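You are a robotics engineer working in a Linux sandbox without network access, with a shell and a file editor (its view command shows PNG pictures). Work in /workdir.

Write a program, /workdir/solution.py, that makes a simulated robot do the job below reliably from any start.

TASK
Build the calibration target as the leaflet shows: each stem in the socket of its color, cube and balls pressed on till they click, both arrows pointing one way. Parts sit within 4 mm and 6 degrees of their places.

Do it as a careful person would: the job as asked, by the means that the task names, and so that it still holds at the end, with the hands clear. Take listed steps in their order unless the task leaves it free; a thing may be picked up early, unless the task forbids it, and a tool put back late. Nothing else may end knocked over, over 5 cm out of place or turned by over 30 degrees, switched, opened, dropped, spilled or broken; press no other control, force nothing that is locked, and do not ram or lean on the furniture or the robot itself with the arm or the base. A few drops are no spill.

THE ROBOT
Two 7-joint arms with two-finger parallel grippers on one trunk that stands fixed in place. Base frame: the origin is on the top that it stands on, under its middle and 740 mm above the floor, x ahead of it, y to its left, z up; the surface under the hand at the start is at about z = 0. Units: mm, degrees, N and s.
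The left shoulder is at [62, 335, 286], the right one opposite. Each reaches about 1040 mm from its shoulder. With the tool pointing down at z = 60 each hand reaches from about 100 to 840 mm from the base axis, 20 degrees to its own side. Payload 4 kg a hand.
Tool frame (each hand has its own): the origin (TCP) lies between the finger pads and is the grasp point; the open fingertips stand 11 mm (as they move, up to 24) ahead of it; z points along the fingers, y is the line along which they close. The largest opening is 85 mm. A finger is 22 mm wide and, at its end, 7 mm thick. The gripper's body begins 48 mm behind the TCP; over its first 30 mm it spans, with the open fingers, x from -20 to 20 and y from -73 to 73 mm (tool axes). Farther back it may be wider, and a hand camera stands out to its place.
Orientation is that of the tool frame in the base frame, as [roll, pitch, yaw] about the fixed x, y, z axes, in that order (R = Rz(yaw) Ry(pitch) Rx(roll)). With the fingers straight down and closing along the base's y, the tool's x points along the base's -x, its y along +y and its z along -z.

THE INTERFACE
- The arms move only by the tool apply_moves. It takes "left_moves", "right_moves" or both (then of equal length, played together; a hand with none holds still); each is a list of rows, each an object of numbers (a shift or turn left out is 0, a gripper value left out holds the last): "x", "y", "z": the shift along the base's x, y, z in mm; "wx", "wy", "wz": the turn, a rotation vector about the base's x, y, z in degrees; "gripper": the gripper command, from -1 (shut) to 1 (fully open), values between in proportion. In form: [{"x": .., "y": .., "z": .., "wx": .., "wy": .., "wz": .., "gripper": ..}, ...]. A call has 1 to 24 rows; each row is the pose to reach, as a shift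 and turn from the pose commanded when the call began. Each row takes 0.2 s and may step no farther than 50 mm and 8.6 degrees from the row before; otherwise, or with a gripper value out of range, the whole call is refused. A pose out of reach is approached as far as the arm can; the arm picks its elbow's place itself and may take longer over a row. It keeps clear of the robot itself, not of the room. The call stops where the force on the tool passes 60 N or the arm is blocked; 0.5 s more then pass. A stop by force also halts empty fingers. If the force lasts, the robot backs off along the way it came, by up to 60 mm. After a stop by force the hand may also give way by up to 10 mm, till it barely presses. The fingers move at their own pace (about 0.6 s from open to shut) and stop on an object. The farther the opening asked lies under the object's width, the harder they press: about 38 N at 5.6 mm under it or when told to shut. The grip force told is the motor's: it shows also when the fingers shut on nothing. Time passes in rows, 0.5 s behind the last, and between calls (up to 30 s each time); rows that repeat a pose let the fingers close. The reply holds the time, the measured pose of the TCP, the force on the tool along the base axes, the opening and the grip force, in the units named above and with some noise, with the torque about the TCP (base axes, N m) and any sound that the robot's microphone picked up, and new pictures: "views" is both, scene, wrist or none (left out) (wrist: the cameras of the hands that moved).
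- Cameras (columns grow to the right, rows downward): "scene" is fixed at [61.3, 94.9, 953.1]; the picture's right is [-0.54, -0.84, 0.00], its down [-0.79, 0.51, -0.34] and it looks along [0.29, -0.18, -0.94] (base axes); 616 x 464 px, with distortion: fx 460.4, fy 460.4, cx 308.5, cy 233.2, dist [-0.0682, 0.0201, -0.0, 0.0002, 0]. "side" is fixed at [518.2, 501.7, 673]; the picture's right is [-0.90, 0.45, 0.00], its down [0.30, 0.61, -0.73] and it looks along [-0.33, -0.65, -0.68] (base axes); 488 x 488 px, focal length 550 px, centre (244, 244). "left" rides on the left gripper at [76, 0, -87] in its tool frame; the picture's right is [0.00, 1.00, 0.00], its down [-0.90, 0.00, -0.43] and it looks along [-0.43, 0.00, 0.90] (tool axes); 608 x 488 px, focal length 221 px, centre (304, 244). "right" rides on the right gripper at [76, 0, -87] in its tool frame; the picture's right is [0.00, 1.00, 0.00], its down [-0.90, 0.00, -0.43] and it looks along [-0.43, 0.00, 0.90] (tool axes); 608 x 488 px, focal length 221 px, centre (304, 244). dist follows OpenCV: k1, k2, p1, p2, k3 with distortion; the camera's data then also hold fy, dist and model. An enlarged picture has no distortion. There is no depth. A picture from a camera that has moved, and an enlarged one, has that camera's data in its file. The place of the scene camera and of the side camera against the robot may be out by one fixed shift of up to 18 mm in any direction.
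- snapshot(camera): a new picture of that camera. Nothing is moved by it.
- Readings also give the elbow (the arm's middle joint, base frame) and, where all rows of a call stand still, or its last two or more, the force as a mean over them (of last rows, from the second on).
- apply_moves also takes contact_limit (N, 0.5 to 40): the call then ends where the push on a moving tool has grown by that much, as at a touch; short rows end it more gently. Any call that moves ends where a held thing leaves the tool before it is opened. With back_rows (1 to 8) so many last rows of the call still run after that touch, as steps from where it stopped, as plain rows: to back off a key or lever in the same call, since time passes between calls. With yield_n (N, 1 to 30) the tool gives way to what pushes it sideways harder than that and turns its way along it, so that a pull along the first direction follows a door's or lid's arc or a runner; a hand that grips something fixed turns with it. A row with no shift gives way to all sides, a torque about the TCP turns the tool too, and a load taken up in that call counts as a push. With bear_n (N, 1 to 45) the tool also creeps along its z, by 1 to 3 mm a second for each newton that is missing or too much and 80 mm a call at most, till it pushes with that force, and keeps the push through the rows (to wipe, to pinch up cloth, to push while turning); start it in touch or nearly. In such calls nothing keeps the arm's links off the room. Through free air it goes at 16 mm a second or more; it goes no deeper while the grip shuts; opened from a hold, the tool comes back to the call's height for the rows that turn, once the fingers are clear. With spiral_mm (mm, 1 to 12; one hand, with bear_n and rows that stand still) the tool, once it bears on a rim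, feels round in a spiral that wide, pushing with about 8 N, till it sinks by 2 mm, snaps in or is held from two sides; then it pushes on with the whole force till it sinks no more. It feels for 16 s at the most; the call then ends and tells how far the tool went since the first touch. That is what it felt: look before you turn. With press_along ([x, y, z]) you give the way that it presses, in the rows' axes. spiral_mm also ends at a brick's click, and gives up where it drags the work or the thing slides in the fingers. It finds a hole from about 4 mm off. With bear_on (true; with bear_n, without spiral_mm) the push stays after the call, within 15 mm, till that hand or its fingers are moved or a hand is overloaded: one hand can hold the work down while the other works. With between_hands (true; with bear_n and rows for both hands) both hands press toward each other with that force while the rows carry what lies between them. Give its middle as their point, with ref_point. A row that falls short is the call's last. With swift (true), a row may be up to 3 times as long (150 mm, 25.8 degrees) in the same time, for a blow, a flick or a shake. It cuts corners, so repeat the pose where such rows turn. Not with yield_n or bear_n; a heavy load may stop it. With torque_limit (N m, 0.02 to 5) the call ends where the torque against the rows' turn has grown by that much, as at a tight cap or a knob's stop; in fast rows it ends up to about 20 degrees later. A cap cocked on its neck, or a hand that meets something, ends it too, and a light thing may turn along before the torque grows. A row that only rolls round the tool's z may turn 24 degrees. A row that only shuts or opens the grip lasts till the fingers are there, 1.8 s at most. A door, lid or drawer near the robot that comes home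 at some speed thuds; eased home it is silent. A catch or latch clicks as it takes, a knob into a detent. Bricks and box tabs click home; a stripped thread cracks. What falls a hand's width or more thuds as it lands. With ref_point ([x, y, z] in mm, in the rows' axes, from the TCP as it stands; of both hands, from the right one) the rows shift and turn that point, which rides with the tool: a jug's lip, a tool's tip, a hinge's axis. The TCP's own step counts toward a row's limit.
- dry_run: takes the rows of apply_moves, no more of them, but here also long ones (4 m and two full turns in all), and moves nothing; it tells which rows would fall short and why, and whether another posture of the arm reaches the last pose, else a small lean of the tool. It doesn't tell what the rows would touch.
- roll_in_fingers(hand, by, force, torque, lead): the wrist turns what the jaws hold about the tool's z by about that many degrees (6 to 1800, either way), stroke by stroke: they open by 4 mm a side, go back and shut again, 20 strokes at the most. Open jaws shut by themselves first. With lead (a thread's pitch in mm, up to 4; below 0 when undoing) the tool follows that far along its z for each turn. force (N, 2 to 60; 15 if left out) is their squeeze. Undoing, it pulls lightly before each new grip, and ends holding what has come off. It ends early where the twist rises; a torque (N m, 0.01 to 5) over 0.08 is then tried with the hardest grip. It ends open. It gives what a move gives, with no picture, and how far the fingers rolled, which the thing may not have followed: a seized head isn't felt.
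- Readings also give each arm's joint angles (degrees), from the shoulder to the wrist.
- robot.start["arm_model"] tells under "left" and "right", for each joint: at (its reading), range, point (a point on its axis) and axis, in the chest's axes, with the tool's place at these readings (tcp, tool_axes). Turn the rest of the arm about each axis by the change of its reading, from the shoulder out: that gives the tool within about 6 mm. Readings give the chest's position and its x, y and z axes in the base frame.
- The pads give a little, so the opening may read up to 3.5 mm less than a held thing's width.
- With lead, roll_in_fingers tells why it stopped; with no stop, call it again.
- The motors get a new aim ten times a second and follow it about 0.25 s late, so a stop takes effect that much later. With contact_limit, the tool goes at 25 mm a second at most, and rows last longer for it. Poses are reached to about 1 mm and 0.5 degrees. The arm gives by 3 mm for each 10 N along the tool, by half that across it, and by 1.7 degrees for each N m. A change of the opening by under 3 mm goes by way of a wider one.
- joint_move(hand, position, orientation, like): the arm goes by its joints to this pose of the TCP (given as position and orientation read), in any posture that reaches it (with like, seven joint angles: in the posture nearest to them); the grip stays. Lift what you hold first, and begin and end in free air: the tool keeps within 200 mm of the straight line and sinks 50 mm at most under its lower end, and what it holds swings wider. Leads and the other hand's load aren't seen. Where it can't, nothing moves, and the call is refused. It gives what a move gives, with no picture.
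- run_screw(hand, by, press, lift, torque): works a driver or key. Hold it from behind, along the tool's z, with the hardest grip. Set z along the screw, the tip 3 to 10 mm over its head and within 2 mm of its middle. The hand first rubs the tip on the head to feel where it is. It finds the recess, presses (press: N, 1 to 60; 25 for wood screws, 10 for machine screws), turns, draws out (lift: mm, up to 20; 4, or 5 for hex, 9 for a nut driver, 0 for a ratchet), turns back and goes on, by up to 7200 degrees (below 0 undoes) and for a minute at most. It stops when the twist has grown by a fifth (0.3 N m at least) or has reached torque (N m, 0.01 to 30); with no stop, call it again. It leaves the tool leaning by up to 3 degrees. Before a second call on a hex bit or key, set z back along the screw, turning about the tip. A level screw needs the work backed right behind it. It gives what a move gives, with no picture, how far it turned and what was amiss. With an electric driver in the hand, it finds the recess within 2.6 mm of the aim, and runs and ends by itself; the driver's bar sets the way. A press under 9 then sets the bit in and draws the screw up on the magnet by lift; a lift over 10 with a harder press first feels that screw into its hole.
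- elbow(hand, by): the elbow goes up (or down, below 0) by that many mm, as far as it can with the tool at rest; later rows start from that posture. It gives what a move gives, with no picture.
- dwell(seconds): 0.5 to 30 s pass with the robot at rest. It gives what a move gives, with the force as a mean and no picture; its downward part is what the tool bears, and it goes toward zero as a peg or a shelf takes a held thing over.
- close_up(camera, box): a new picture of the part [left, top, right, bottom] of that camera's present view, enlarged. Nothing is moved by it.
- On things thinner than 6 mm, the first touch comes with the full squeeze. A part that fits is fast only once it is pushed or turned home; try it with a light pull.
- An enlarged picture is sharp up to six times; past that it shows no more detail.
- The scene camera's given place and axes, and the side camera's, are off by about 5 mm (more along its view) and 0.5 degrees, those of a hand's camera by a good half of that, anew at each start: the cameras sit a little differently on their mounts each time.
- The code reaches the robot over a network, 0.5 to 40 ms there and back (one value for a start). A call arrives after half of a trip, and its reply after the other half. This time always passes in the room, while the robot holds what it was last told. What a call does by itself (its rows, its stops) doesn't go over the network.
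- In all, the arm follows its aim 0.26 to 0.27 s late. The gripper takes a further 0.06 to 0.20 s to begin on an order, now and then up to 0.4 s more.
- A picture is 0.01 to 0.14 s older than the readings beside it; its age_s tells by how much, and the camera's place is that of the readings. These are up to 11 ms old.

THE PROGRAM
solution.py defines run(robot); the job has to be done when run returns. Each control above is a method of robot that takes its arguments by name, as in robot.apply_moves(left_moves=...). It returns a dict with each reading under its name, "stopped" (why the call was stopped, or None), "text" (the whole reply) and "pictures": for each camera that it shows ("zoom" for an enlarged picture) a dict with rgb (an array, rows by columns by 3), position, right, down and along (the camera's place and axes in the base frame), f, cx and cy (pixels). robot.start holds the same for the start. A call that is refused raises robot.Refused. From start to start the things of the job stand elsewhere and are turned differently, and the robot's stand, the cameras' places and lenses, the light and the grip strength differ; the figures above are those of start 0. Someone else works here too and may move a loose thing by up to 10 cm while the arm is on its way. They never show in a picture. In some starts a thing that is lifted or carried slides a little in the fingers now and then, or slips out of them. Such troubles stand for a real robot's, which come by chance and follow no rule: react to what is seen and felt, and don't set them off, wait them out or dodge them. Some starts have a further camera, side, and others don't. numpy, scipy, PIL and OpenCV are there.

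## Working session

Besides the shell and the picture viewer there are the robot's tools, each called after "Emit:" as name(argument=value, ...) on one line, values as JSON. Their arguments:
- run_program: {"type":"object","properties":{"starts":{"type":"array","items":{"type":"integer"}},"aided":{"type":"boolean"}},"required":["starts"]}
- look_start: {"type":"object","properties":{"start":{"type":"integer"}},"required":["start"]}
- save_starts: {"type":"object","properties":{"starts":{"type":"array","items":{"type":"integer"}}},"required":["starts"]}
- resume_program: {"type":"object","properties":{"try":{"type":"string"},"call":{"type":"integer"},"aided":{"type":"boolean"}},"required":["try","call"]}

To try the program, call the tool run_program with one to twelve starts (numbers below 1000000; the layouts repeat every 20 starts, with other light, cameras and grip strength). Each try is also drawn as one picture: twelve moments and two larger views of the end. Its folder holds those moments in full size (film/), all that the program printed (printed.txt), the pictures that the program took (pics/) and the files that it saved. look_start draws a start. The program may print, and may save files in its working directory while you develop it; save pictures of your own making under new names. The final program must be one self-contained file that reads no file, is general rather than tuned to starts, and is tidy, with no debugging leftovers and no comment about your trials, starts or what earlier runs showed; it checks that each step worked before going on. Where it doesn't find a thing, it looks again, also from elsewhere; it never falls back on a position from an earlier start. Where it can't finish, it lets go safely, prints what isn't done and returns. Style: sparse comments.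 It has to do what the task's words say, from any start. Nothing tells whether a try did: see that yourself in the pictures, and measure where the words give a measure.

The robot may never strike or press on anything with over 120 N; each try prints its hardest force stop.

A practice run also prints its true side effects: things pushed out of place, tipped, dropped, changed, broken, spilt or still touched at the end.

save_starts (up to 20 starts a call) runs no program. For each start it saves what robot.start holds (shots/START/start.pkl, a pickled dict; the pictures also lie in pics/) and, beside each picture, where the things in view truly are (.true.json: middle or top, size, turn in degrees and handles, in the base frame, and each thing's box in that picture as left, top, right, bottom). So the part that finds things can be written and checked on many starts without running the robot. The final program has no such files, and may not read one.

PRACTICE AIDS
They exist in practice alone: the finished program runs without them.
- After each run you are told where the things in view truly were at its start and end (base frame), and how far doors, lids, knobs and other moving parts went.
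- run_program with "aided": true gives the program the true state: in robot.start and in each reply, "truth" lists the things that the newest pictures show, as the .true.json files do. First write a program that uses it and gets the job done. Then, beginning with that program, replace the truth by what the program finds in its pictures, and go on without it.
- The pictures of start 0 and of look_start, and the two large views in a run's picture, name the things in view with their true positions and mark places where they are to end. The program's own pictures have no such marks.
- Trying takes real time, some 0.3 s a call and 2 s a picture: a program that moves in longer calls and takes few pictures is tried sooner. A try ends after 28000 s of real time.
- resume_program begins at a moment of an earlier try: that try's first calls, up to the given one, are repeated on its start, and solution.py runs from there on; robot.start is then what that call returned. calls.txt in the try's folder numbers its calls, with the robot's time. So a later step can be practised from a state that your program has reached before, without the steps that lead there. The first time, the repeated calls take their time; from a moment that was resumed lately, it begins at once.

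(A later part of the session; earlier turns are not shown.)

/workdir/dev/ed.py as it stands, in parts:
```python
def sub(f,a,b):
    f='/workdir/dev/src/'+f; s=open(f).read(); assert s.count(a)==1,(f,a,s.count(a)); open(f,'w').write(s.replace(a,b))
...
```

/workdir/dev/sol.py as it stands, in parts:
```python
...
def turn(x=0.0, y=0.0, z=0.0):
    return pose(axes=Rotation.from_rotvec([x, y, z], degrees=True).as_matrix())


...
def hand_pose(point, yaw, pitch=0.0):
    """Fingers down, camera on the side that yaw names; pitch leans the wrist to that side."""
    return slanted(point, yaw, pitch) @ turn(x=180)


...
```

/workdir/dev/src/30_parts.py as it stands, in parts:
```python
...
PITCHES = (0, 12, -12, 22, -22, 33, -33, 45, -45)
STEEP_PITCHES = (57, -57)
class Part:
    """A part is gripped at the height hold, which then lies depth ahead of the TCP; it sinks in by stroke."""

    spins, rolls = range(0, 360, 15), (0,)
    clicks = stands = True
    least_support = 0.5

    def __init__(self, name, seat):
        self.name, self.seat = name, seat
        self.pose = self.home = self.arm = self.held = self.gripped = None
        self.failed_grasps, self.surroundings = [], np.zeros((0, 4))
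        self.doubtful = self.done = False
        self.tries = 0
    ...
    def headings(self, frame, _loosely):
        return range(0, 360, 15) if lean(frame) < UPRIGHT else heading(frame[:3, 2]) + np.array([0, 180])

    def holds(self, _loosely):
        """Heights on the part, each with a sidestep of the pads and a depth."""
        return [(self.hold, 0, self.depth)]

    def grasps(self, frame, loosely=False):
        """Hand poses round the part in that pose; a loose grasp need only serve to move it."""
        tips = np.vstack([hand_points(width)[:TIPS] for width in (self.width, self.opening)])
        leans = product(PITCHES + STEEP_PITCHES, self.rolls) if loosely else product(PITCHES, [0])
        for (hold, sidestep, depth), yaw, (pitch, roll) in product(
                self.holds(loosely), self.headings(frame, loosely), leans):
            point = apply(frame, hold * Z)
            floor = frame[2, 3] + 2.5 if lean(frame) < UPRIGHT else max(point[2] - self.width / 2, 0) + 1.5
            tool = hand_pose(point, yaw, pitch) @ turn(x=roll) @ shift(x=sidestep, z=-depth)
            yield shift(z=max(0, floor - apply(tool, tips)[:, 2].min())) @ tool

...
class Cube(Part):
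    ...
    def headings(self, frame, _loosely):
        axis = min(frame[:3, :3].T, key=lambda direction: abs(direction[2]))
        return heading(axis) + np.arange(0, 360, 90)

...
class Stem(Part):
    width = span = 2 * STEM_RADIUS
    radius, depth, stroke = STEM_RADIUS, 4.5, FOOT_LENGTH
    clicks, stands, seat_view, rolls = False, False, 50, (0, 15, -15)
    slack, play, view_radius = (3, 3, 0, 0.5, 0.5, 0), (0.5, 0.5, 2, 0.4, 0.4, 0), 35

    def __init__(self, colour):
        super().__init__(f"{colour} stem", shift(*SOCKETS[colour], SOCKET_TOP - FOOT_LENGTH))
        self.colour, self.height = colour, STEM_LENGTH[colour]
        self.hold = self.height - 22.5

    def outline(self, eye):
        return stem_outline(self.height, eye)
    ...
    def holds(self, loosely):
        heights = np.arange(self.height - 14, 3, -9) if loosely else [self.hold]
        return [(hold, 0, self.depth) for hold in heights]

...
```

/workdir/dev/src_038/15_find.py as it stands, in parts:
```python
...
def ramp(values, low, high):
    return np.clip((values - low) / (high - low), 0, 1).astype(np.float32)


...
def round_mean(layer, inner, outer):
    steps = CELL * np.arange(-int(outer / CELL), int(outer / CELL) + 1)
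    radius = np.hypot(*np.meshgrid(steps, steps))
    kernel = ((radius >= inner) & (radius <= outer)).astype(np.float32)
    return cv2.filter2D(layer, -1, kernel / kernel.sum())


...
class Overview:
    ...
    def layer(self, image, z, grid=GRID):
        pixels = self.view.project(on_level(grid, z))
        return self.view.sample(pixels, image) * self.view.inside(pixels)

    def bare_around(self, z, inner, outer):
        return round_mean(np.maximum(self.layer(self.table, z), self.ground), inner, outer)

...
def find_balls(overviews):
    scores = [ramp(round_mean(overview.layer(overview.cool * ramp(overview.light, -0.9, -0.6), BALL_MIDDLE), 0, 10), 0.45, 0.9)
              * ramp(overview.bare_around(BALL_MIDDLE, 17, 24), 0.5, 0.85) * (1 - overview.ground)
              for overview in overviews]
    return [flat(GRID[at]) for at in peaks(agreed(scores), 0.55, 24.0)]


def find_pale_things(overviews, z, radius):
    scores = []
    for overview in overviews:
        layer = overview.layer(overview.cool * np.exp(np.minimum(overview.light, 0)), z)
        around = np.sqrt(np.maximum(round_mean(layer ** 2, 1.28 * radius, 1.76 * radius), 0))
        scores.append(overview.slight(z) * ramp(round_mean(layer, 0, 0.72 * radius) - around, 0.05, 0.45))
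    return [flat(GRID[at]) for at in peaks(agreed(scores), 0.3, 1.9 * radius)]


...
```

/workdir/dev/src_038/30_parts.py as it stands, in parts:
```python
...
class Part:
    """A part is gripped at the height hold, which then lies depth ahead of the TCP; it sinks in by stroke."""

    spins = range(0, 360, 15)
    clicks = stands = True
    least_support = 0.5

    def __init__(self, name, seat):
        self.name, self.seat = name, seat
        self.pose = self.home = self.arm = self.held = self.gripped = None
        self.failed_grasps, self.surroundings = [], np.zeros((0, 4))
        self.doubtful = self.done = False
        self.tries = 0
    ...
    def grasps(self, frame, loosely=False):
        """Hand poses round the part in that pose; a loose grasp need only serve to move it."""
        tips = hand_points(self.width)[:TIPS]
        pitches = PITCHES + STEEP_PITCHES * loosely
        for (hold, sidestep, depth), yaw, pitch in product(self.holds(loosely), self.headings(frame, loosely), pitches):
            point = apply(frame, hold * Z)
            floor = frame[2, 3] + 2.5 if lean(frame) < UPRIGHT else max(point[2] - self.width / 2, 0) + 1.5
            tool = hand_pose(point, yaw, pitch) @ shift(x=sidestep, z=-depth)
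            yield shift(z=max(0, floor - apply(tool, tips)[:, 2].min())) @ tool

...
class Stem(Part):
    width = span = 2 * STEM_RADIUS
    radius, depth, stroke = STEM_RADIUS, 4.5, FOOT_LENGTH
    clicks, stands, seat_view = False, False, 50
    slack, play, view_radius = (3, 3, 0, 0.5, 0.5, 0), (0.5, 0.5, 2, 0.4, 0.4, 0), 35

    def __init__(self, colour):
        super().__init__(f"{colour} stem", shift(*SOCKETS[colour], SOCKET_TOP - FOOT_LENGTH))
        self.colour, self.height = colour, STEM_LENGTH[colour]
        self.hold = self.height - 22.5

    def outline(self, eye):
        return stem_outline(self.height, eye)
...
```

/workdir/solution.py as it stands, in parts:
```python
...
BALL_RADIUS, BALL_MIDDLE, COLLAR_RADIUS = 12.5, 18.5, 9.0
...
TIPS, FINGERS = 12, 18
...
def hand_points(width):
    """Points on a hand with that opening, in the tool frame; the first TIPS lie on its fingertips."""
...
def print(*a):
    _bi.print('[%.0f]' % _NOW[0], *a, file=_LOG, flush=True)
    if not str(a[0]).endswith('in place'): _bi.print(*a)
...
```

```bash
cd /workdir/dev; rm -rf src_040; cp -r src src_040; cat ed.py; cat > p17.py <<'EOF'
from ed import *
f='src/30_parts.py'
sub(f,"    spins, rolls = range(0, 360, 15), (0,)\n","    spins = range(0, 360, 15)\n")
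sub(f,"""        leans = product(PITCHES + STEEP_PITCHES, self.rolls) if loosely else product(PITCHES, [0])
        for (hold, sidestep, depth), yaw, (pitch, roll) in product(
                self.holds(loosely), self.headings(frame, loosely), leans):
""","""        pitches = PITCHES + STEEP_PITCHES if loosely else PITCHES
        for (hold, sidestep, depth), yaw, pitch in product(self.holds(loosely), self.headings(frame, loosely), pitches):
""")
sub(f,"hand_pose(point, yaw, pitch) @ turn(x=roll) @ shift","hand_pose(point, yaw, pitch) @ shift")
sub(f,"    clicks, stands, seat_view, rolls = False, False, 50, (0, 15, -15)\n","    clicks, stands, seat_view = False, False, 50\n")
EOF
python3 p17.py; ./build.sh final; awk 'length>120{print FILENAME": "FNR": "length}' src/[0-5]*.py; diff -r src src_038
```

```text
def sub(f,a,b):
    f='/workdir/dev/src/'+f; s=open(f).read(); assert s.count(a)==1,(f,a,s.count(a)); open(f,'w').write(s.replace(a,b))
def between(f,a,b,new):
    f='/workdir/dev/src/'+f; s=open(f).read(); i=s.index(a); j=s.index(b,i) if b else len(s); open(f,'w').write(s[:i]+new+s[j:])
src/15_find.py: 166: 127
diff -r src/30_parts.py src_038/30_parts.py
10c10
<     spins, rolls = range(0, 360, 15), (0,)
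---
>     spins = range(0, 360, 15)
58,61c58,60
<         tips = np.vstack([hand_points(width)[:TIPS] for width in (self.width, self.opening)])
<         leans = product(PITCHES + STEEP_PITCHES, self.rolls) if loosely else product(PITCHES, [0])
<         for (hold, sidestep, depth), yaw, (pitch, roll) in product(
<                 self.holds(loosely), self.headings(frame, loosely), leans):
---
>         tips = hand_points(self.width)[:TIPS]
>         pitches = PITCHES + STEEP_PITCHES * loosely
>         for (hold, sidestep, depth), yaw, pitch in product(self.holds(loosely), self.headings(frame, loosely), pitches):
64c63
<             tool = hand_pose(point, yaw, pitch) @ turn(x=roll) @ shift(x=sidestep, z=-depth)
---
>             tool = hand_pose(point, yaw, pitch) @ shift(x=sidestep, z=-depth)
133c132
<     clicks, stands, seat_view, rolls = False, False, 50, (0, 15, -15)
---
>     clicks, stands, seat_view = False, False, 50
154c153
<         heights = np.arange(self.height - 14, 3, -9) if loosely else [self.hold]
---
>         heights = np.arange(self.hold, FOOT_LENGTH + 4, -10) if loosely else [self.hold]
diff -r src/40_job.py src_038/40_job.py
458,459c458
<         least, most = (-7.5, 9) if lean(goal) > UPRIGHT else (-4, 2.5)
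<         if not least < arm.width - part.width < most:
---
>         if not -4 < arm.width - part.width < (9 if lean(goal) > UPRIGHT else 2.5):Traceback (most recent call last):
  File "/workdir/dev/p17.py", line 3, in <module>
    sub(f,"    spins, rolls = range(0, 360, 15), (0,)\n","    spins = range(0, 360, 15)\n")
    ~~~^^^^^^^^^^^^^^^^^^^^^^^^^^^^^^^^^^^^^^^^^^^^^^^^^^^^^^^^^^^^^^^^^^^^^^^^^^^^^^^^^^^^
  File "/workdir/dev/ed.py", line 2, in sub
    f='/workdir/dev/src/'+f; s=open(f).read(); assert s.count(a)==1,(f,a,s.count(a)); open(f,'w').write(s.replace(a,b))
                               ~~~~^^^
FileNotFoundError: [Errno 2] No such file or directory: '/workdir/dev/src/src/30_parts.py'
```

```bash
cd /workdir/dev; sed -i "s#f='src/30_parts.py'#f='30_parts.py'#" p17.py; cat >> p17.py <<'EOF'
sub('15_find.py',"""    scores = [ramp(round_mean(overview.layer(overview.cool * ramp(overview.light, -0.9, -0.6), BALL_MIDDLE), 0, 10), 0.45, 0.9)
              * ramp(overview.bare_around(BALL_MIDDLE, 17, 24), 0.5, 0.85) * (1 - overview.ground)
              for overview in overviews]
""","""    scores = []
    for overview in overviews:
        pale = overview.layer(overview.cool * ramp(overview.light, -0.9, -0.6), BALL_MIDDLE)
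        alone = ramp(overview.bare_around(BALL_MIDDLE, 17, 24), 0.5, 0.85) * (1 - overview.ground)
        scores.append(ramp(round_mean(pale, 0, 10), 0.45, 0.9) * alone)
""")
EOF
python3 p17.py; ./build.sh final; awk 'length>120{print FILENAME": "FNR": "length}' src/[0-5]*.py; diff -r src src_038
cat > lint.py <<'EOF'
import ast,re,sys,collections
src=open('/workdir/solution.py').read(); tree=ast.parse(src)
words=collections.Counter(re.findall(r'[A-Za-z_]\w*',src))
for n in ast.walk(tree):
    if isinstance(n,(ast.FunctionDef,ast.ClassDef)) and words[n.name]<2: print('unused def',n.name)
    if isinstance(n,(ast.Import,ast.ImportFrom)):
        for a in n.names:
            if words[(a.asname or a.name)]<2: print('unused import',a.name)
    if isinstance(n,ast.Name) and isinstance(n.ctx,ast.Store) and words[n.id]<2 and n.id!='_': print('unused name',n.id,n.lineno)
for f in ast.walk(tree):
    if isinstance(f,ast.FunctionDef):
        loads={n.id for n in ast.walk(f) if isinstance(n,ast.Name) and isinstance(n.ctx,ast.Load)}
        for n in ast.walk(f):
            if isinstance(n,ast.Name) and isinstance(n.ctx,ast.Store) and n.id not in loads and n.id!='_': print('unused local',f.name,n.id,n.lineno)
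        for a in f.args.args:
            if a.arg not in loads and a.arg!='self' and not a.arg.startswith('_'): print('unused arg',f.name,a.arg)
st={n.attr for n in ast.walk(tree) if isinstance(n,ast.Attribute) and isinstance(n.ctx,ast.Store)}
ld={n.attr for n in ast.walk(tree) if isinstance(n,ast.Attribute) and isinstance(n.ctx,ast.Load)}
print('attrs never read',st-ld)
print('triple blanks',len(re.findall(r'\n\n\n\n',src)), 'trailing ws',len(re.findall(r' +\n',src)))
print(len(src.splitlines()),'lines', sum('#' in l for l in src.splitlines()),'comment lines')
EOF
python3 lint.py; tail -c 200 /workdir/solution.py; grep -n "open(\|truth\|pickle\|debug" /workdir/solution.py
```

```text
diff -r src/15_find.py src_038/15_find.py
166,170c166,168
<     scores = []
<     for overview in overviews:
<         pale = overview.layer(overview.cool * ramp(overview.light, -0.9, -0.6), BALL_MIDDLE)
<         alone = ramp(overview.bare_around(BALL_MIDDLE, 17, 24), 0.5, 0.85) * (1 - overview.ground)
<         scores.append(ramp(round_mean(pale, 0, 10), 0.45, 0.9) * alone)
---
>     scores = [ramp(round_mean(overview.layer(overview.cool * ramp(overview.light, -0.9, -0.6), BALL_MIDDLE), 0, 10), 0.45, 0.9)
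>               * ramp(overview.bare_around(BALL_MIDDLE, 17, 24), 0.5, 0.85) * (1 - overview.ground)
>               for overview in overviews]
diff -r src/30_parts.py src_038/30_parts.py
58,59c58,59
<         tips = np.vstack([hand_points(width)[:TIPS] for width in (self.width, self.opening)])
<         pitches = PITCHES + STEEP_PITCHES if loosely else PITCHES
---
>         tips = hand_points(self.width)[:TIPS]
>         pitches = PITCHES + STEEP_PITCHES * loosely
153c153
<         heights = np.arange(self.height - 14, 3, -9) if loosely else [self.hold]
---
>         heights = np.arange(self.hold, FOOT_LENGTH + 4, -10) if loosely else [self.hold]
diff -r src/40_job.py src_038/40_job.py
458,459c458
<         least, most = (-7.5, 9) if lean(goal) > UPRIGHT else (-4, 2.5)
<         if not least < arm.width - part.width < most:
---
>         if not -4 < arm.width - part.width < (9 if lean(goal) > UPRIGHT else 2.5):
attrs never read set()
triple blanks 0 trailing ws 0
1824 lines 21 comment lines
       self.make_room()
        names = ", ".join(part.name for part in self.missing())
        print(f"Not done: {names}" if names else "The target is built.")


def run(robot):
    Job(robot).run()
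```

```bash
cd /workdir/dev; python3 - <<'EOF'
from ed import *
sub('30_parts.py',"tips = np.vstack([hand_points(width)[:TIPS] for width in (self.width, self.opening)])","tips = hand_points(self.width)[:TIPS]")
EOF
./build.sh final; python3 lint.py; rm -rf src_041; cp -r src src_041; md5sum /workdir/solution.py
```

```text
attrs never read set()
triple blanks 0 trailing ws 0
1824 lines 21 comment lines
94e8f88bddcfced31154f6b7cf72b1a8  /workdir/solution.py
```

Emit:
run_program(starts=[300,301,302,303,304,305,306,307,308,309,310,311])

```text
start 300: the program ran to its end; ended at 353 s after 322 calls; force stops 0; side effects: none; picture: runs/041_start300/film.png
truly, at the start (base frame, mm): target base middle [332.0, -90.0, 23.0], turned 33.0 degrees; green stem middle [338.0, 229.0, 58.0], turned -69.0 degrees; red stem middle [356.0, 183.0, 38.0], turned -69.0 degrees; blue stem middle [374.0, 136.0, 68.0], turned -69.0 degrees; yellow stem middle [392.0, 89.0, 48.0], turned -69.0 degrees; marker ball middle [201.0, -347.0, 16.0], turned -8.0 degrees; marker ball middle [369.0, -338.0, 16.0], turned -156.0 degrees; marker ball middle [390.0, -247.0, 16.0], turned -121.0 degrees; marker ball middle [112.0, -90.0, 16.0], turned -86.0 degrees; code cube middle [351.0, -485.0, 20.0], turned -131.0 degrees; stem holder middle [365.0, 159.0, 11.0], turned -69.0 degrees; pen pot middle [555.0, 300.0, 49.0], turned -90.0 degrees; leaflet middle [572.0, -111.0, 133.0], turned -89.0 degrees; notebook middle [555.0, -520.0, 7.0], turned -96.0 degrees
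truly, at the end (base frame, mm): target base middle [332.0, -90.0, 23.0], turned 33.0 degrees; green stem middle [341.0, -21.0, 68.0], turned -66.0 degrees; red stem middle [307.0, -154.0, 48.0], turned -65.0 degrees; blue stem middle [264.0, -78.0, 78.0], turned -80.0 degrees; yellow stem middle [400.0, -85.0, 58.0], turned -110.0 degrees; marker ball middle [341.0, -21.0, 128.0], turned -5.0 degrees; marker ball middle [307.0, -154.0, 88.0], turned -153.0 degrees; marker ball middle [400.0, -85.0, 108.0], turned -117.0 degrees; marker ball middle [264.0, -78.0, 148.0], turned -84.0 degrees; code cube middle [332.0, -90.0, 54.0], turned 33.0 degrees; pen pot middle [555.0, 300.0, 49.0], turned -90.0 degrees; notebook middle [555.0, -520.0, 7.0], turned -96.0 degrees; leaflet middle [572.0, -111.0, 133.0], turned -89.0 degrees; stem holder middle [365.0, 159.0, 11.0], turned -69.0 degrees
cube: in place
blue stem: in place
green stem: in place
yellow stem: in place
red stem: in place
ball on the red stem: in place
ball on the yellow stem: in place
ball on the green stem: in place
ball on the blue stem: in place
The target is built.

start 301: the program ran to its end; ended at 414 s after 373 calls; force stops 0; side effects: none; picture: runs/041_start301/film.png
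truly, at the start (base frame, mm): target base middle [326.0, 16.0, 23.0], turned 1.0 degrees; green stem middle [248.0, 303.0, 58.0], turned -111.0 degrees; red stem middle [230.0, 257.0, 38.0], turned -111.0 degrees; blue stem middle [212.0, 210.0, 68.0], turned -111.0 degrees; yellow stem middle [194.0, 163.0, 48.0], turned -111.0 degrees; marker ball middle [193.0, 59.0, 16.0], turned -74.0 degrees; marker ball middle [111.0, -88.0, 16.0], turned 92.0 degrees; marker ball middle [145.0, -242.0, 16.0], turned 68.0 degrees; marker ball middle [401.0, -110.0, 16.0], turned 98.0 degrees; code cube middle [324.0, -193.0, 20.0], turned -124.0 degrees; leaflet middle [555.0, 101.0, 133.0], turned -85.0 degrees; stem holder middle [221.0, 233.0, 11.0], turned -111.0 degrees; pen pot middle [555.0, 400.0, 49.0], turned -90.0 degrees
truly, at the end (base frame, mm): target base middle [326.0, 16.0, 23.0], turned 1.0 degrees; green stem middle [371.0, 69.0, 68.0], turned -96.0 degrees; red stem middle [270.0, -24.0, 48.0], turned -156.0 degrees; blue stem middle [275.0, 64.0, 78.0], turned -110.0 degrees; yellow stem middle [386.0, -17.0, 58.0], turned -126.0 degrees; marker ball middle [386.0, -17.0, 108.0], turned -72.0 degrees; marker ball middle [275.0, 64.0, 148.0], turned 94.0 degrees; marker ball middle [270.0, -24.0, 88.0], turned 68.0 degrees; marker ball middle [371.0, 69.0, 128.0], turned 99.0 degrees; code cube middle [326.0, 16.0, 54.0], turned 1.0 degrees; pen pot middle [555.0, 400.0, 49.0], turned -90.0 degrees; notebook middle [555.0, -420.0, 7.0], turned -96.0 degrees; leaflet middle [555.0, 101.0, 133.0], turned -85.0 degrees; stem holder middle [221.0, 233.0, 11.0], turned -111.0 degrees
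cube: in place
blue stem: in place
green stem: in place
yellow stem: in place
red stem: in place
ball on the red stem: in place
ball on the yellow stem: in place
ball on the green stem: in place
ball on the blue stem: it is not seen standing where it was expected
ball on the blue stem: it is not where it was expected
ball on the blue stem: in place
The target is built.

start 302: the program ran to its end; ended at 401 s after 362 calls; force stops 0; side effects: none; picture: runs/041_start302/film.png
truly, at the start (base frame, mm): target base middle [230.0, 87.0, 23.0], turned 149.0 degrees; green stem middle [483.0, 280.0, 58.0], turned -124.0 degrees; red stem middle [455.0, 238.0, 38.0], turned -124.0 degrees; blue stem middle [428.0, 197.0, 68.0], turned -124.0 degrees; yellow stem middle [400.0, 155.0, 48.0], turned -124.0 degrees; marker ball middle [439.0, 41.0, 16.0], turned -92.0 degrees; marker ball middle [175.0, -265.0, 16.0], turned 19.0 degrees; marker ball middle [177.0, -87.0, 16.0], turned 123.0 degrees; marker ball middle [191.0, -156.0, 16.0], turned -116.0 degrees; code cube middle [137.0, -208.0, 20.0], turned -149.0 degrees; leaflet middle [493.0, -169.0, 133.0], turned -138.0 degrees; stem holder middle [442.0, 218.0, 11.0], turned -124.0 degrees; pen pot middle [781.0, 138.0, 49.0], turned -135.0 degrees
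truly, at the end (base frame, mm): target base middle [230.0, 87.0, 23.0], turned 149.0 degrees; green stem middle [164.0, 66.0, 68.0], turned -125.0 degrees; red stem middle [299.0, 92.0, 48.0], turned -80.0 degrees; blue stem middle [248.0, 21.0, 78.0], turned -125.0 degrees; yellow stem middle [197.0, 148.0, 58.0], turned -125.0 degrees; marker ball middle [248.0, 21.0, 148.0], turned -93.0 degrees; marker ball middle [299.0, 92.0, 88.0], turned 18.0 degrees; marker ball middle [197.0, 148.0, 108.0], turned 121.0 degrees; marker ball middle [164.0, 66.0, 128.0], turned -123.0 degrees; code cube middle [230.0, 87.0, 54.0], turned 149.0 degrees; leaflet middle [493.0, -169.0, 133.0], turned -138.0 degrees; stem holder middle [442.0, 217.0, 11.0], turned -123.0 degrees; notebook middle [202.0, -442.0, 7.0], turned -141.0 degrees
cube: in place
blue stem: in place
green stem: in place
yellow stem: in place
red stem: in place
ball on the red stem: in place
ball on the yellow stem: in place
ball on the green stem: the fingers closed to 0 mm
ball on the green stem: it is not where it was
ball on the green stem: in place
ball on the blue stem: in place
The target is built.

start 303: the program ran to its end; ended at 370 s after 346 calls; force stops 0; side effects: none; picture: runs/041_start303/film.png
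truly, at the start (base frame, mm): target base middle [202.0, 10.0, 23.0], turned 102.0 degrees; green stem middle [200.0, 360.0, 58.0], turned -103.0 degrees; red stem middle [189.0, 311.0, 38.0], turned -103.0 degrees; blue stem middle [177.0, 263.0, 68.0], turned -103.0 degrees; yellow stem middle [165.0, 214.0, 48.0], turned -103.0 degrees; marker ball middle [136.0, -224.0, 16.0], turned 71.0 degrees; marker ball middle [357.0, -235.0, 16.0], turned -32.0 degrees; marker ball middle [348.0, -34.0, 16.0], turned -33.0 degrees; marker ball middle [359.0, -291.0, 16.0], turned -77.0 degrees; code cube middle [199.0, -237.0, 20.0], turned -141.0 degrees; leaflet middle [511.0, -6.0, 133.0], turned -91.0 degrees; pen pot middle [505.0, 400.0, 49.0], turned -90.0 degrees; stem holder middle [183.0, 287.0, 11.0], turned -103.0 degrees; notebook middle [505.0, -420.0, 7.0], turned -96.0 degrees
truly, at the end (base frame, mm): target base middle [202.0, 10.0, 23.0], turned 102.0 degrees; green stem middle [141.0, 44.0, 68.0], turned -107.0 degrees; red stem middle [252.0, -37.0, 48.0], turned -77.0 degrees; blue stem middle [165.0, -49.0, 78.0], turned -106.0 degrees; yellow stem middle [223.0, 75.0, 58.0], turned -107.0 degrees; marker ball middle [141.0, 44.0, 128.0], turned 67.0 degrees; marker ball middle [223.0, 75.0, 108.0], turned -36.0 degrees; marker ball middle [252.0, -37.0, 88.0], turned -37.0 degrees; marker ball middle [165.0, -49.0, 148.0], turned -79.0 degrees; code cube middle [202.0, 10.0, 54.0], turned 102.0 degrees; pen pot middle [505.0, 400.0, 49.0], turned -90.0 degrees; notebook middle [505.0, -420.0, 7.0], turned -96.0 degrees; stem holder middle [183.0, 287.0, 11.0], turned -103.0 degrees
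cube: in place
blue stem: in place
green stem: in place
yellow stem: in place
red stem: in place
ball on the red stem: in place
ball on the yellow stem: in place
ball on the green stem: in place
ball on the blue stem: in place
The target is built.

start 304: the program ran to its end; ended at 361 s after 318 calls; force stops 0; side effects: none; picture: runs/041_start304/film.png
truly, at the start (base frame, mm): target base middle [223.0, -65.0, 23.0], turned -82.0 degrees; green stem middle [181.0, 240.0, 58.0], turned -60.0 degrees; red stem middle [206.0, 197.0, 38.0], turned -60.0 degrees; blue stem middle [231.0, 154.0, 68.0], turned -60.0 degrees; yellow stem middle [256.0, 110.0, 48.0], turned -60.0 degrees; marker ball middle [14.0, -127.0, 16.0], turned -32.0 degrees; marker ball middle [82.0, 7.0, 16.0], turned 57.0 degrees; marker ball middle [328.0, -281.0, 16.0], turned -91.0 degrees; marker ball middle [273.0, -202.0, 16.0], turned 44.0 degrees; code cube middle [194.0, -276.0, 20.0], turned 100.0 degrees; leaflet middle [450.0, -6.0, 133.0], turned -89.0 degrees; pen pot middle [455.0, 350.0, 49.0], turned -90.0 degrees; notebook middle [455.0, -470.0, 7.0], turned -96.0 degrees; stem holder middle [219.0, 175.0, 11.0], turned -60.0 degrees
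truly, at the end (base frame, mm): target base middle [223.0, -65.0, 23.0], turned -82.0 degrees; green stem middle [281.0, -103.0, 68.0], turned -67.0 degrees; red stem middle [176.0, -15.0, 48.0], turned -52.0 degrees; blue stem middle [264.0, -9.0, 78.0], turned -52.0 degrees; yellow stem middle [198.0, -129.0, 58.0], turned -67.0 degrees; marker ball middle [281.0, -103.0, 128.0], turned -39.0 degrees; marker ball middle [264.0, -9.0, 148.0], turned 20.0 degrees; marker ball middle [198.0, -129.0, 108.0], turned -98.0 degrees; marker ball middle [176.0, -15.0, 88.0], turned 38.0 degrees; code cube middle [223.0, -65.0, 54.0], turned -82.0 degrees; pen pot middle [455.0, 350.0, 49.0], turned -90.0 degrees; notebook middle [455.0, -470.0, 7.0], turned -96.0 degrees
cube: in place
blue stem: in place
green stem: in place
yellow stem: in place
red stem: in place
ball on the red stem: in place
ball on the yellow stem: in place
ball on the green stem: in place
ball on the blue stem: in place
The target is built.

start 305: the program ran to its end; ended at 335 s after 311 calls; force stops 0; side effects: none; picture: runs/041_start305/film.png
truly, at the start (base frame, mm): target base middle [330.0, -57.0, 23.0], turned 72.0 degrees; green stem middle [212.0, 267.0, 58.0], turned -51.0 degrees; red stem middle [243.0, 228.0, 38.0], turned -51.0 degrees; blue stem middle [274.0, 189.0, 68.0], turned -51.0 degrees; yellow stem middle [305.0, 150.0, 48.0], turned -51.0 degrees; marker ball middle [313.0, -247.0, 16.0], turned -135.0 degrees; marker ball middle [440.0, -292.0, 16.0], turned -52.0 degrees; marker ball middle [362.0, -242.0, 16.0], turned -7.0 degrees; marker ball middle [398.0, -425.0, 16.0], turned 79.0 degrees; code cube middle [306.0, -445.0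, 20.0], turned 74.0 degrees; notebook middle [605.0, -470.0, 7.0], turned -96.0 degrees; leaflet middle [616.0, -81.0, 133.0], turned -93.0 degrees; parts bin middle [605.0, -770.0, 63.0], turned -88.0 degrees; pen pot middle [605.0, 350.0, 49.0], turned -90.0 degrees; stem holder middle [258.0, 209.0, 11.0], turned -51.0 degrees
truly, at the end (base frame, mm): target base middle [330.0, -57.0, 23.0], turned 72.0 degrees; green stem middle [295.0, 2.0, 68.0], turned -55.0 degrees; red stem middle [350.0, -123.0, 48.0], turned -55.0 degrees; blue stem middle [269.0, -90.0, 78.0], turned -54.0 degrees; yellow stem middle [381.0, -11.0, 58.0], turned -55.0 degrees; marker ball middle [350.0, -123.0, 88.0], turned -138.0 degrees; marker ball middle [295.0, 2.0, 128.0], turned -56.0 degrees; marker ball middle [381.0, -11.0, 108.0], turned -10.0 degrees; marker ball middle [269.0, -90.0, 148.0], turned 76.0 degrees; code cube middle [330.0, -57.0, 54.0], turned 71.0 degrees; pen pot middle [605.0, 350.0, 49.0], turned -90.0 degrees; notebook middle [605.0, -470.0, 7.0], turned -96.0 degrees; stem holder middle [258.0, 209.0, 11.0], turned -52.0 degrees
cube: in place
blue stem: in place
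green stem: in place
yellow stem: in place
red stem: in place
ball on the red stem: in place
ball on the yellow stem: in place
ball on the green stem: in place
ball on the blue stem: in place
The target is built.

start 306: the program ran to its end; ended at 342 s after 324 calls; force stops 0; side effects: none; picture: runs/041_start306/film.png
truly, at the start (base frame, mm): target base middle [281.0, -50.0, 23.0], turned 91.0 degrees; green stem middle [238.0, 260.0, 58.0], turned -112.0 degrees; red stem middle [219.0, 213.0, 38.0], turned -112.0 degrees; blue stem middle [200.0, 167.0, 68.0], turned -112.0 degrees; yellow stem middle [181.0, 121.0, 48.0], turned -112.0 degrees; marker ball middle [139.0, -58.0, 16.0], turned 69.0 degrees; marker ball middle [68.0, -180.0, 16.0], turned -163.0 degrees; marker ball middle [319.0, -294.0, 16.0], turned 82.0 degrees; marker ball middle [486.0, -284.0, 16.0], turned 127.0 degrees; code cube middle [390.0, -222.0, 20.0], turned -164.0 degrees; leaflet middle [560.0, 66.0, 133.0], turned -92.0 degrees; pen pot middle [555.0, 400.0, 49.0], turned -90.0 degrees; stem holder middle [209.0, 190.0, 11.0], turned -112.0 degrees; notebook middle [555.0, -420.0, 7.0], turned -96.0 degrees
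truly, at the end (base frame, mm): target base middle [281.0, -50.0, 23.0], turned 91.0 degrees; green stem middle [229.0, -5.0, 68.0], turned -112.0 degrees; red stem middle [322.0, -105.0, 48.0], turned -97.0 degrees; blue stem middle [234.0, -100.0, 78.0], turned -112.0 degrees; yellow stem middle [314.0, 10.0, 58.0], turned -113.0 degrees; marker ball middle [234.0, -100.0, 148.0], turned 69.0 degrees; marker ball middle [322.0, -105.0, 88.0], turned -163.0 degrees; marker ball middle [314.0, 10.0, 108.0], turned 82.0 degrees; marker ball middle [229.0, -5.0, 128.0], turned 129.0 degrees; code cube middle [281.0, -50.0, 54.0], turned 91.0 degrees; pen pot middle [555.0, 400.0, 49.0], turned -90.0 degrees; notebook middle [555.0, -420.0, 7.0], turned -96.0 degrees
cube: in place
blue stem: in place
green stem: in place
yellow stem: in place
red stem: in place
ball on the red stem: in place
ball on the yellow stem: in place
ball on the green stem: in place
ball on the blue stem: in place
The target is built.

start 307: the program ran to its end; ended at 377 s after 350 calls; force stops 0; side effects: none; picture: runs/041_start307/film.png
truly, at the start (base frame, mm): target base middle [358.0, 10.0, 23.0], turned -167.0 degrees; green stem middle [263.0, 334.0, 58.0], turned -100.0 degrees; red stem middle [255.0, 285.0, 38.0], turned -100.0 degrees; blue stem middle [247.0, 236.0, 68.0], turned -100.0 degrees; yellow stem middle [238.0, 186.0, 48.0], turned -100.0 degrees; marker ball middle [266.0, -133.0, 16.0], turned -12.0 degrees; marker ball middle [216.0, -248.0, 16.0], turned 106.0 degrees; marker ball middle [385.0, -135.0, 16.0], turned 123.0 degrees; marker ball middle [326.0, -251.0, 16.0], turned -100.0 degrees; code cube middle [448.0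, -229.0, 20.0], turned -58.0 degrees; stem holder middle [251.0, 260.0, 11.0], turned -100.0 degrees; leaflet middle [612.0, -13.0, 133.0], turned -88.0 degrees; pen pot middle [605.0, 400.0, 49.0], turned -90.0 degrees; notebook middle [605.0, -420.0, 7.0], turned -96.0 degrees
truly, at the end (base frame, mm): target base middle [358.0, 10.0, 23.0], turned -167.0 degrees; green stem middle [325.0, -51.0, 68.0], turned -101.0 degrees; red stem middle [403.0, 62.0, 48.0], turned -101.0 degrees; blue stem middle [418.0, -25.0, 78.0], turned -72.0 degrees; yellow stem middle [292.0, 29.0, 58.0], turned -101.0 degrees; marker ball middle [403.0, 62.0, 88.0], turned -14.0 degrees; marker ball middle [325.0, -51.0, 128.0], turned 105.0 degrees; marker ball middle [292.0, 29.0, 108.0], turned 123.0 degrees; marker ball middle [418.0, -25.0, 148.0], turned -103.0 degrees; code cube middle [358.0, 10.0, 54.0], turned -167.0 degrees; pen pot middle [605.0, 400.0, 49.0], turned -90.0 degrees; notebook middle [605.0, -420.0, 7.0], turned -96.0 degrees; stem holder middle [251.0, 261.0, 11.0], turned -100.0 degrees
cube: in place
blue stem: in place
green stem: in place
yellow stem: in place
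red stem: in place
ball on the red stem: in place
ball on the yellow stem: in place
ball on the green stem: in place
ball on the blue stem: in place
The target is built.

start 308: the program ran to its end; ended at 396 s after 338 calls; force stops 0; side effects: none; picture: runs/041_start308/film.png
truly, at the start (base frame, mm): target base middle [181.0, 57.0, 23.0], turned 162.0 degrees; green stem middle [268.0, 395.0, 58.0], turned -104.0 degrees; red stem middle [256.0, 346.0, 38.0], turned -104.0 degrees; blue stem middle [243.0, 298.0, 68.0], turned -104.0 degrees; yellow stem middle [231.0, 249.0, 48.0], turned -104.0 degrees; marker ball middle [424.0, -204.0, 16.0], turned -155.0 degrees; marker ball middle [221.0, -130.0, 16.0], turned -173.0 degrees; marker ball middle [172.0, -248.0, 16.0], turned 9.0 degrees; marker ball middle [323.0, -153.0, 16.0], turned -119.0 degrees; code cube middle [46.0, -187.0, 20.0], turned 58.0 degrees; leaflet middle [473.0, 62.0, 133.0], turned -89.0 degrees; pen pot middle [505.0, 450.0, 49.0], turned -90.0 degrees; stem holder middle [250.0, 322.0, 11.0], turned -104.0 degrees
truly, at the end (base frame, mm): target base middle [181.0, 57.0, 23.0], turned 162.0 degrees; green stem middle [121.0, 22.0, 68.0], turned -107.0 degrees; red stem middle [246.0, 78.0, 48.0], turned -137.0 degrees; blue stem middle [214.0, -4.0, 78.0], turned -137.0 degrees; yellow stem middle [134.0, 108.0, 58.0], turned -107.0 degrees; marker ball middle [214.0, -4.0, 148.0], turned -82.0 degrees; marker ball middle [134.0, 108.0, 108.0], turned -176.0 degrees; marker ball middle [121.0, 22.0, 128.0], turned 7.0 degrees; marker ball middle [246.0, 78.0, 88.0], turned -122.0 degrees; code cube middle [181.0, 57.0, 54.0], turned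 162.0 degrees; pen pot middle [505.0, 450.0, 49.0], turned -90.0 degrees; notebook middle [505.0, -370.0, 7.0], turned -96.0 degrees; stem holder middle [250.0, 322.0, 11.0], turned -104.0 degrees; leaflet middle [473.0, 62.0, 133.0], turned -89.0 degrees
cube: in place
blue stem: in place
green stem: in place
yellow stem: in place
red stem: in place
ball on the red stem: in place
ball on the yellow stem: in place
ball on the green stem: in place
ball on the blue stem: in place
The target is built.

start 309: the program ran to its end; ended at 349 s after 322 calls; force stops 0; side effects: none; picture: runs/041_start309/film.png
truly, at the start (base frame, mm): target base middle [328.0, -32.0, 23.0], turned -113.0 degrees; green stem middle [359.0, 339.0, 58.0], turned -90.0 degrees; red stem middle [359.0, 289.0, 38.0], turned -90.0 degrees; blue stem middle [359.0, 239.0, 68.0], turned -90.0 degrees; yellow stem middle [359.0, 189.0, 48.0], turned -90.0 degrees; marker ball middle [144.0, -230.0, 16.0], turned -162.0 degrees; marker ball middle [392.0, -209.0, 16.0], turned -95.0 degrees; marker ball middle [298.0, -272.0, 16.0], turned 108.0 degrees; marker ball middle [108.0, -145.0, 16.0], turned -74.0 degrees; code cube middle [278.0, -206.0, 20.0], turned -1.0 degrees; leaflet middle [567.0, 14.0, 133.0], turned -92.0 degrees; stem holder middle [359.0, 264.0, 11.0], turned -90.0 degrees; pen pot middle [555.0, 400.0, 49.0], turned -90.0 degrees; notebook middle [555.0, -420.0, 7.0], turned -96.0 degrees
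truly, at the end (base frame, mm): target base middle [328.0, -32.0, 23.0], turned -113.0 degrees; green stem middle [358.0, -94.0, 68.0], turned -83.0 degrees; red stem middle [313.0, 35.0, 48.0], turned -84.0 degrees; blue stem middle [392.0, -5.0, 78.0], turned -84.0 degrees; yellow stem middle [273.0, -73.0, 58.0], turned -83.0 degrees; marker ball middle [273.0, -73.0, 108.0], turned -155.0 degrees; marker ball middle [392.0, -5.0, 148.0], turned -89.0 degrees; marker ball middle [358.0, -94.0, 128.0], turned 116.0 degrees; marker ball middle [313.0, 35.0, 88.0], turned -67.0 degrees; code cube middle [328.0, -32.0, 54.0], turned -113.0 degrees; pen pot middle [555.0, 400.0, 49.0], turned -90.0 degrees; stem holder middle [359.0, 264.0, 11.0], turned -90.0 degrees; notebook middle [555.0, -420.0, 7.0], turned -96.0 degrees
cube: in place
blue stem: in place
green stem: in place
yellow stem: in place
red stem: in place
ball on the red stem: in place
ball on the yellow stem: in place
ball on the green stem: in place
ball on the blue stem: in place
The target is built.

start 310: the program ran to its end; ended at 450 s after 376 calls; force stops 0; side effects: none; picture: runs/041_start310/film.png
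truly, at the start (base frame, mm): target base middle [209.0, -95.0, 23.0], turned 69.0 degrees; green stem middle [400.0, 239.0, 58.0], turned -68.0 degrees; red stem middle [419.0, 193.0, 38.0], turned -68.0 degrees; blue stem middle [437.0, 146.0, 68.0], turned -68.0 degrees; yellow stem middle [456.0, 100.0, 48.0], turned -68.0 degrees; marker ball middle [366.0, -91.0, 16.0], turned -76.0 degrees; marker ball middle [295.0, -293.0, 16.0], turned -180.0 degrees; marker ball middle [410.0, -205.0, 16.0], turned 155.0 degrees; marker ball middle [462.0, -445.0, 16.0], turned -3.0 degrees; code cube middle [361.0, -335.0, 20.0], turned -54.0 degrees; notebook middle [605.0, -520.0, 7.0], turned -96.0 degrees; leaflet middle [622.0, -97.0, 133.0], turned -91.0 degrees; stem holder middle [428.0, 169.0, 11.0], turned -68.0 degrees; pen pot middle [605.0, 300.0, 49.0], turned -90.0 degrees
truly, at the end (base frame, mm): target base middle [209.0, -95.0, 23.0], turned 69.0 degrees; green stem middle [176.0, -34.0, 68.0], turned -74.0 degrees; red stem middle [226.0, -161.0, 48.0], turned -59.0 degrees; blue stem middle [146.0, -125.0, 78.0], turned -77.0 degrees; yellow stem middle [262.0, -51.0, 58.0], turned -74.0 degrees; marker ball middle [226.0, -161.0, 88.0], turned -81.0 degrees; marker ball middle [176.0, -34.0, 128.0], turned 174.0 degrees; marker ball middle [262.0, -51.0, 108.0], turned 149.0 degrees; marker ball middle [146.0, -125.0, 148.0], turned 5.0 degrees; code cube middle [209.0, -95.0, 54.0], turned 69.0 degrees; pen pot middle [605.0, 300.0, 49.0], turned -90.0 degrees; stem holder middle [427.0, 169.0, 11.0], turned -68.0 degrees; notebook middle [605.0, -520.0, 7.0], turned -96.0 degrees
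cube: the right arm was stopped: stopped in row 3 (right hand): the held thing left the tool; the commanded pose is now the measured one
cube: in place
blue stem: in place
green stem: in place
yellow stem: in place
red stem: in place
ball on the red stem: in place
ball on the yellow stem: in place
ball on the green stem: in place
ball on the blue stem: in place
The target is built.

start 311: the program ran to its end; ended at 553 s after 452 calls; force stops 0; side effects: none; picture: runs/041_start311/film.png
truly, at the start (base frame, mm): target base middle [348.0, 57.0, 23.0], turned -89.0 degrees; green stem middle [316.0, 395.0, 58.0], turned -96.0 degrees; red stem middle [311.0, 346.0, 38.0], turned -96.0 degrees; blue stem middle [305.0, 296.0, 68.0], turned -96.0 degrees; yellow stem middle [300.0, 246.0, 48.0], turned -96.0 degrees; marker ball middle [295.0, -98.0, 16.0], turned -151.0 degrees; marker ball middle [184.0, -186.0, 16.0], turned 110.0 degrees; marker ball middle [408.0, -106.0, 16.0], turned -9.0 degrees; marker ball middle [256.0, -327.0, 16.0], turned -47.0 degrees; code cube middle [84.0, -118.0, 20.0], turned -36.0 degrees; leaflet middle [552.0, 88.0, 133.0], turned -91.0 degrees; pen pot middle [555.0, 450.0, 49.0], turned -90.0 degrees; stem holder middle [308.0, 321.0, 11.0], turned -96.0 degrees; notebook middle [555.0, -370.0, 7.0], turned -96.0 degrees
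truly, at the end (base frame, mm): target base middle [348.0, 57.0, 23.0], turned -89.0 degrees; green stem middle [401.0, 12.0, 68.0], turned 156.0 degrees; red stem middle [308.0, 113.0, 48.0], turned -96.0 degrees; blue stem middle [396.0, 108.0, 78.0], turned -160.0 degrees; yellow stem middle [315.0, -3.0, 58.0], turned -96.0 degrees; marker ball middle [308.0, 113.0, 88.0], turned -151.0 degrees; marker ball middle [401.0, 12.0, 128.0], turned 81.0 degrees; marker ball middle [315.0, -3.0, 108.0], turned -9.0 degrees; marker ball middle [396.0, 108.0, 148.0], turned 89.0 degrees; code cube middle [348.0, 57.0, 54.0], turned -89.0 degrees; pen pot middle [555.0, 450.0, 49.0], turned -90.0 degrees; stem holder middle [307.0, 320.0, 11.0], turned -96.0 degrees; notebook middle [555.0, -370.0, 7.0], turned -96.0 degrees; leaflet middle [557.0, 87.0, 133.0], turned -92.0 degrees
cube: in place
blue stem: it slipped out of the fingers
blue stem: in place
green stem: in place
yellow stem: in place
red stem: in place
ball on the red stem: in place
ball on the yellow stem: in place
ball on the green stem: in place
ball on the blue stem: in place
The target is built.
```

```bash
cd /workdir; ls runs/041_start310; cat dev/sumry.sh; cat dev/t34.py; cat dev/t31.py; cat dev/t29.py; head -c 1500 runs/041_start310/printed.txt; head -20 runs/041_start310/calls.txt | cut -c1-250
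```

```text
calls.txt
film
film.png
pics
printed.txt
solution.py
#!/bin/bash
# sumry.sh RUN : the unusual lines of each log
for d in /workdir/runs/$1*; do echo "== $d"; grep -vE '^  \[[0-9]+\] (swing|survey|base|calib|plan|inspect|fetched|held|align|seated True|press True)|in place$|(snap., |\[).TOUCH.\]$' $d/log.txt | cut -c1-190; grep -E 'held moved' $d/log.txt | python3 -c "
import sys,re
for l in sys.stdin:
    v=[abs(float(x)) for x in re.findall(r'-?\d+\.\d*',l.split('sup')[0])]
    t=[abs(float(x)) for x in re.findall(r'-?\d+\.\d*',l.split('TRUE')[1])]
    if max(v)>0.9 or max(t+[0])>1.4: print(l.strip()[:170])"; done
# t34.py DIR name : when a thing's true place changed
import sys,numpy as np
from replay import records
d,recs=records('/workdir/runs/'+sys.argv[1]); t=0; last=None; tl=0
for i,(n,k,r) in enumerate(recs):
    if isinstance(r,dict):
        t=r.get('time',t)
        for th in r.get('truth',[]):
            if th['name']==sys.argv[2]:
                if th['centre']!=last: print(i,'seen last',tl,'now',t,th['centre'])
                last=th['centre']; tl=t
# t31.py DIR t0 t1 : calls in that span, short
import sys,numpy as np
from replay import records
np.set_printoptions(precision=0,suppress=True,linewidth=200)
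d,recs=records('/workdir/runs/'+sys.argv[1]); t=0
for i,(n,k,r) in enumerate(recs):
    if isinstance(r,dict): t=r.get('time',t)
    if float(sys.argv[2])<=t<=float(sys.argv[3]) and n in('apply_moves','dry_run'):
        h='left' if 'left_moves' in k else 'right'; rows=k[h+'_moves']; f=lambda q:np.array([q[c] for c in ('x','y','z','wx','wy','wz')])
        if n=='dry_run': print(i,t,'DRY',h,*[f(q) for q in rows],(r if isinstance(r,str) else r['text'])[:160].replace('\n',' '))
        else: print(i,t,'MOVE',h,len(rows),f(rows[-1]),'->',np.array(r[h+'_position']),np.array(r[h+'_joint angles']),r['stopped'] and r['stopped'][:40],[l[:200] for l in r['text'].split('\n') if 'reach' in l])
# t29.py DIR t0 t1 : sheet of the pictures taken in that time span
from viz import *
from replay import records
d,recs=records('/workdir/runs/'+sys.argv[1]); t=0; ims=[]
for n,k,r in recs:
    if isinstance(r,dict):
        t=r.get('time',t)
        if float(sys.argv[2])<=t<=float(sys.argv[3]):
            for c,p in r.get('pictures',{}).items():
                if len(sys.argv)<5 or c in sys.argv[4:]: print(t,p['file']); ims.append(np.array(Image.open(p['file']).convert('RGB')))
sheet(ims,3,scale=.75)
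cube: the right arm was stopped: stopped in row 3 (right hand): the held thing left the tool; the commanded pose is now the measured one
cube: in place
blue stem: in place
green stem: in place
yellow stem: in place
red stem: in place
ball on the red stem: in place
ball on the yellow stem: in place
ball on the green stem: in place
ball on the blue stem: in place
The target is built.
1 1.4 s apply_moves
2 4.4 s joint_move
3 6.0 s apply_moves
4 18.8 s joint_move
5 18.9 s snapshot
6 18.9 s dry_run
7 22.1 s apply_moves
8 22.8 s apply_moves
9 22.8 s snapshot
10 22.9 s dry_run
11 26.1 s apply_moves
12 26.1 s dry_run
13 29.3 s apply_moves
14 29.3 s snapshot
15 36.9 s dry_run
16 39.2 s apply_moves
17 40.7 s apply_moves
18 40.8 s snapshot
19 40.8 s close_up
20 40.9 s dry_run
```

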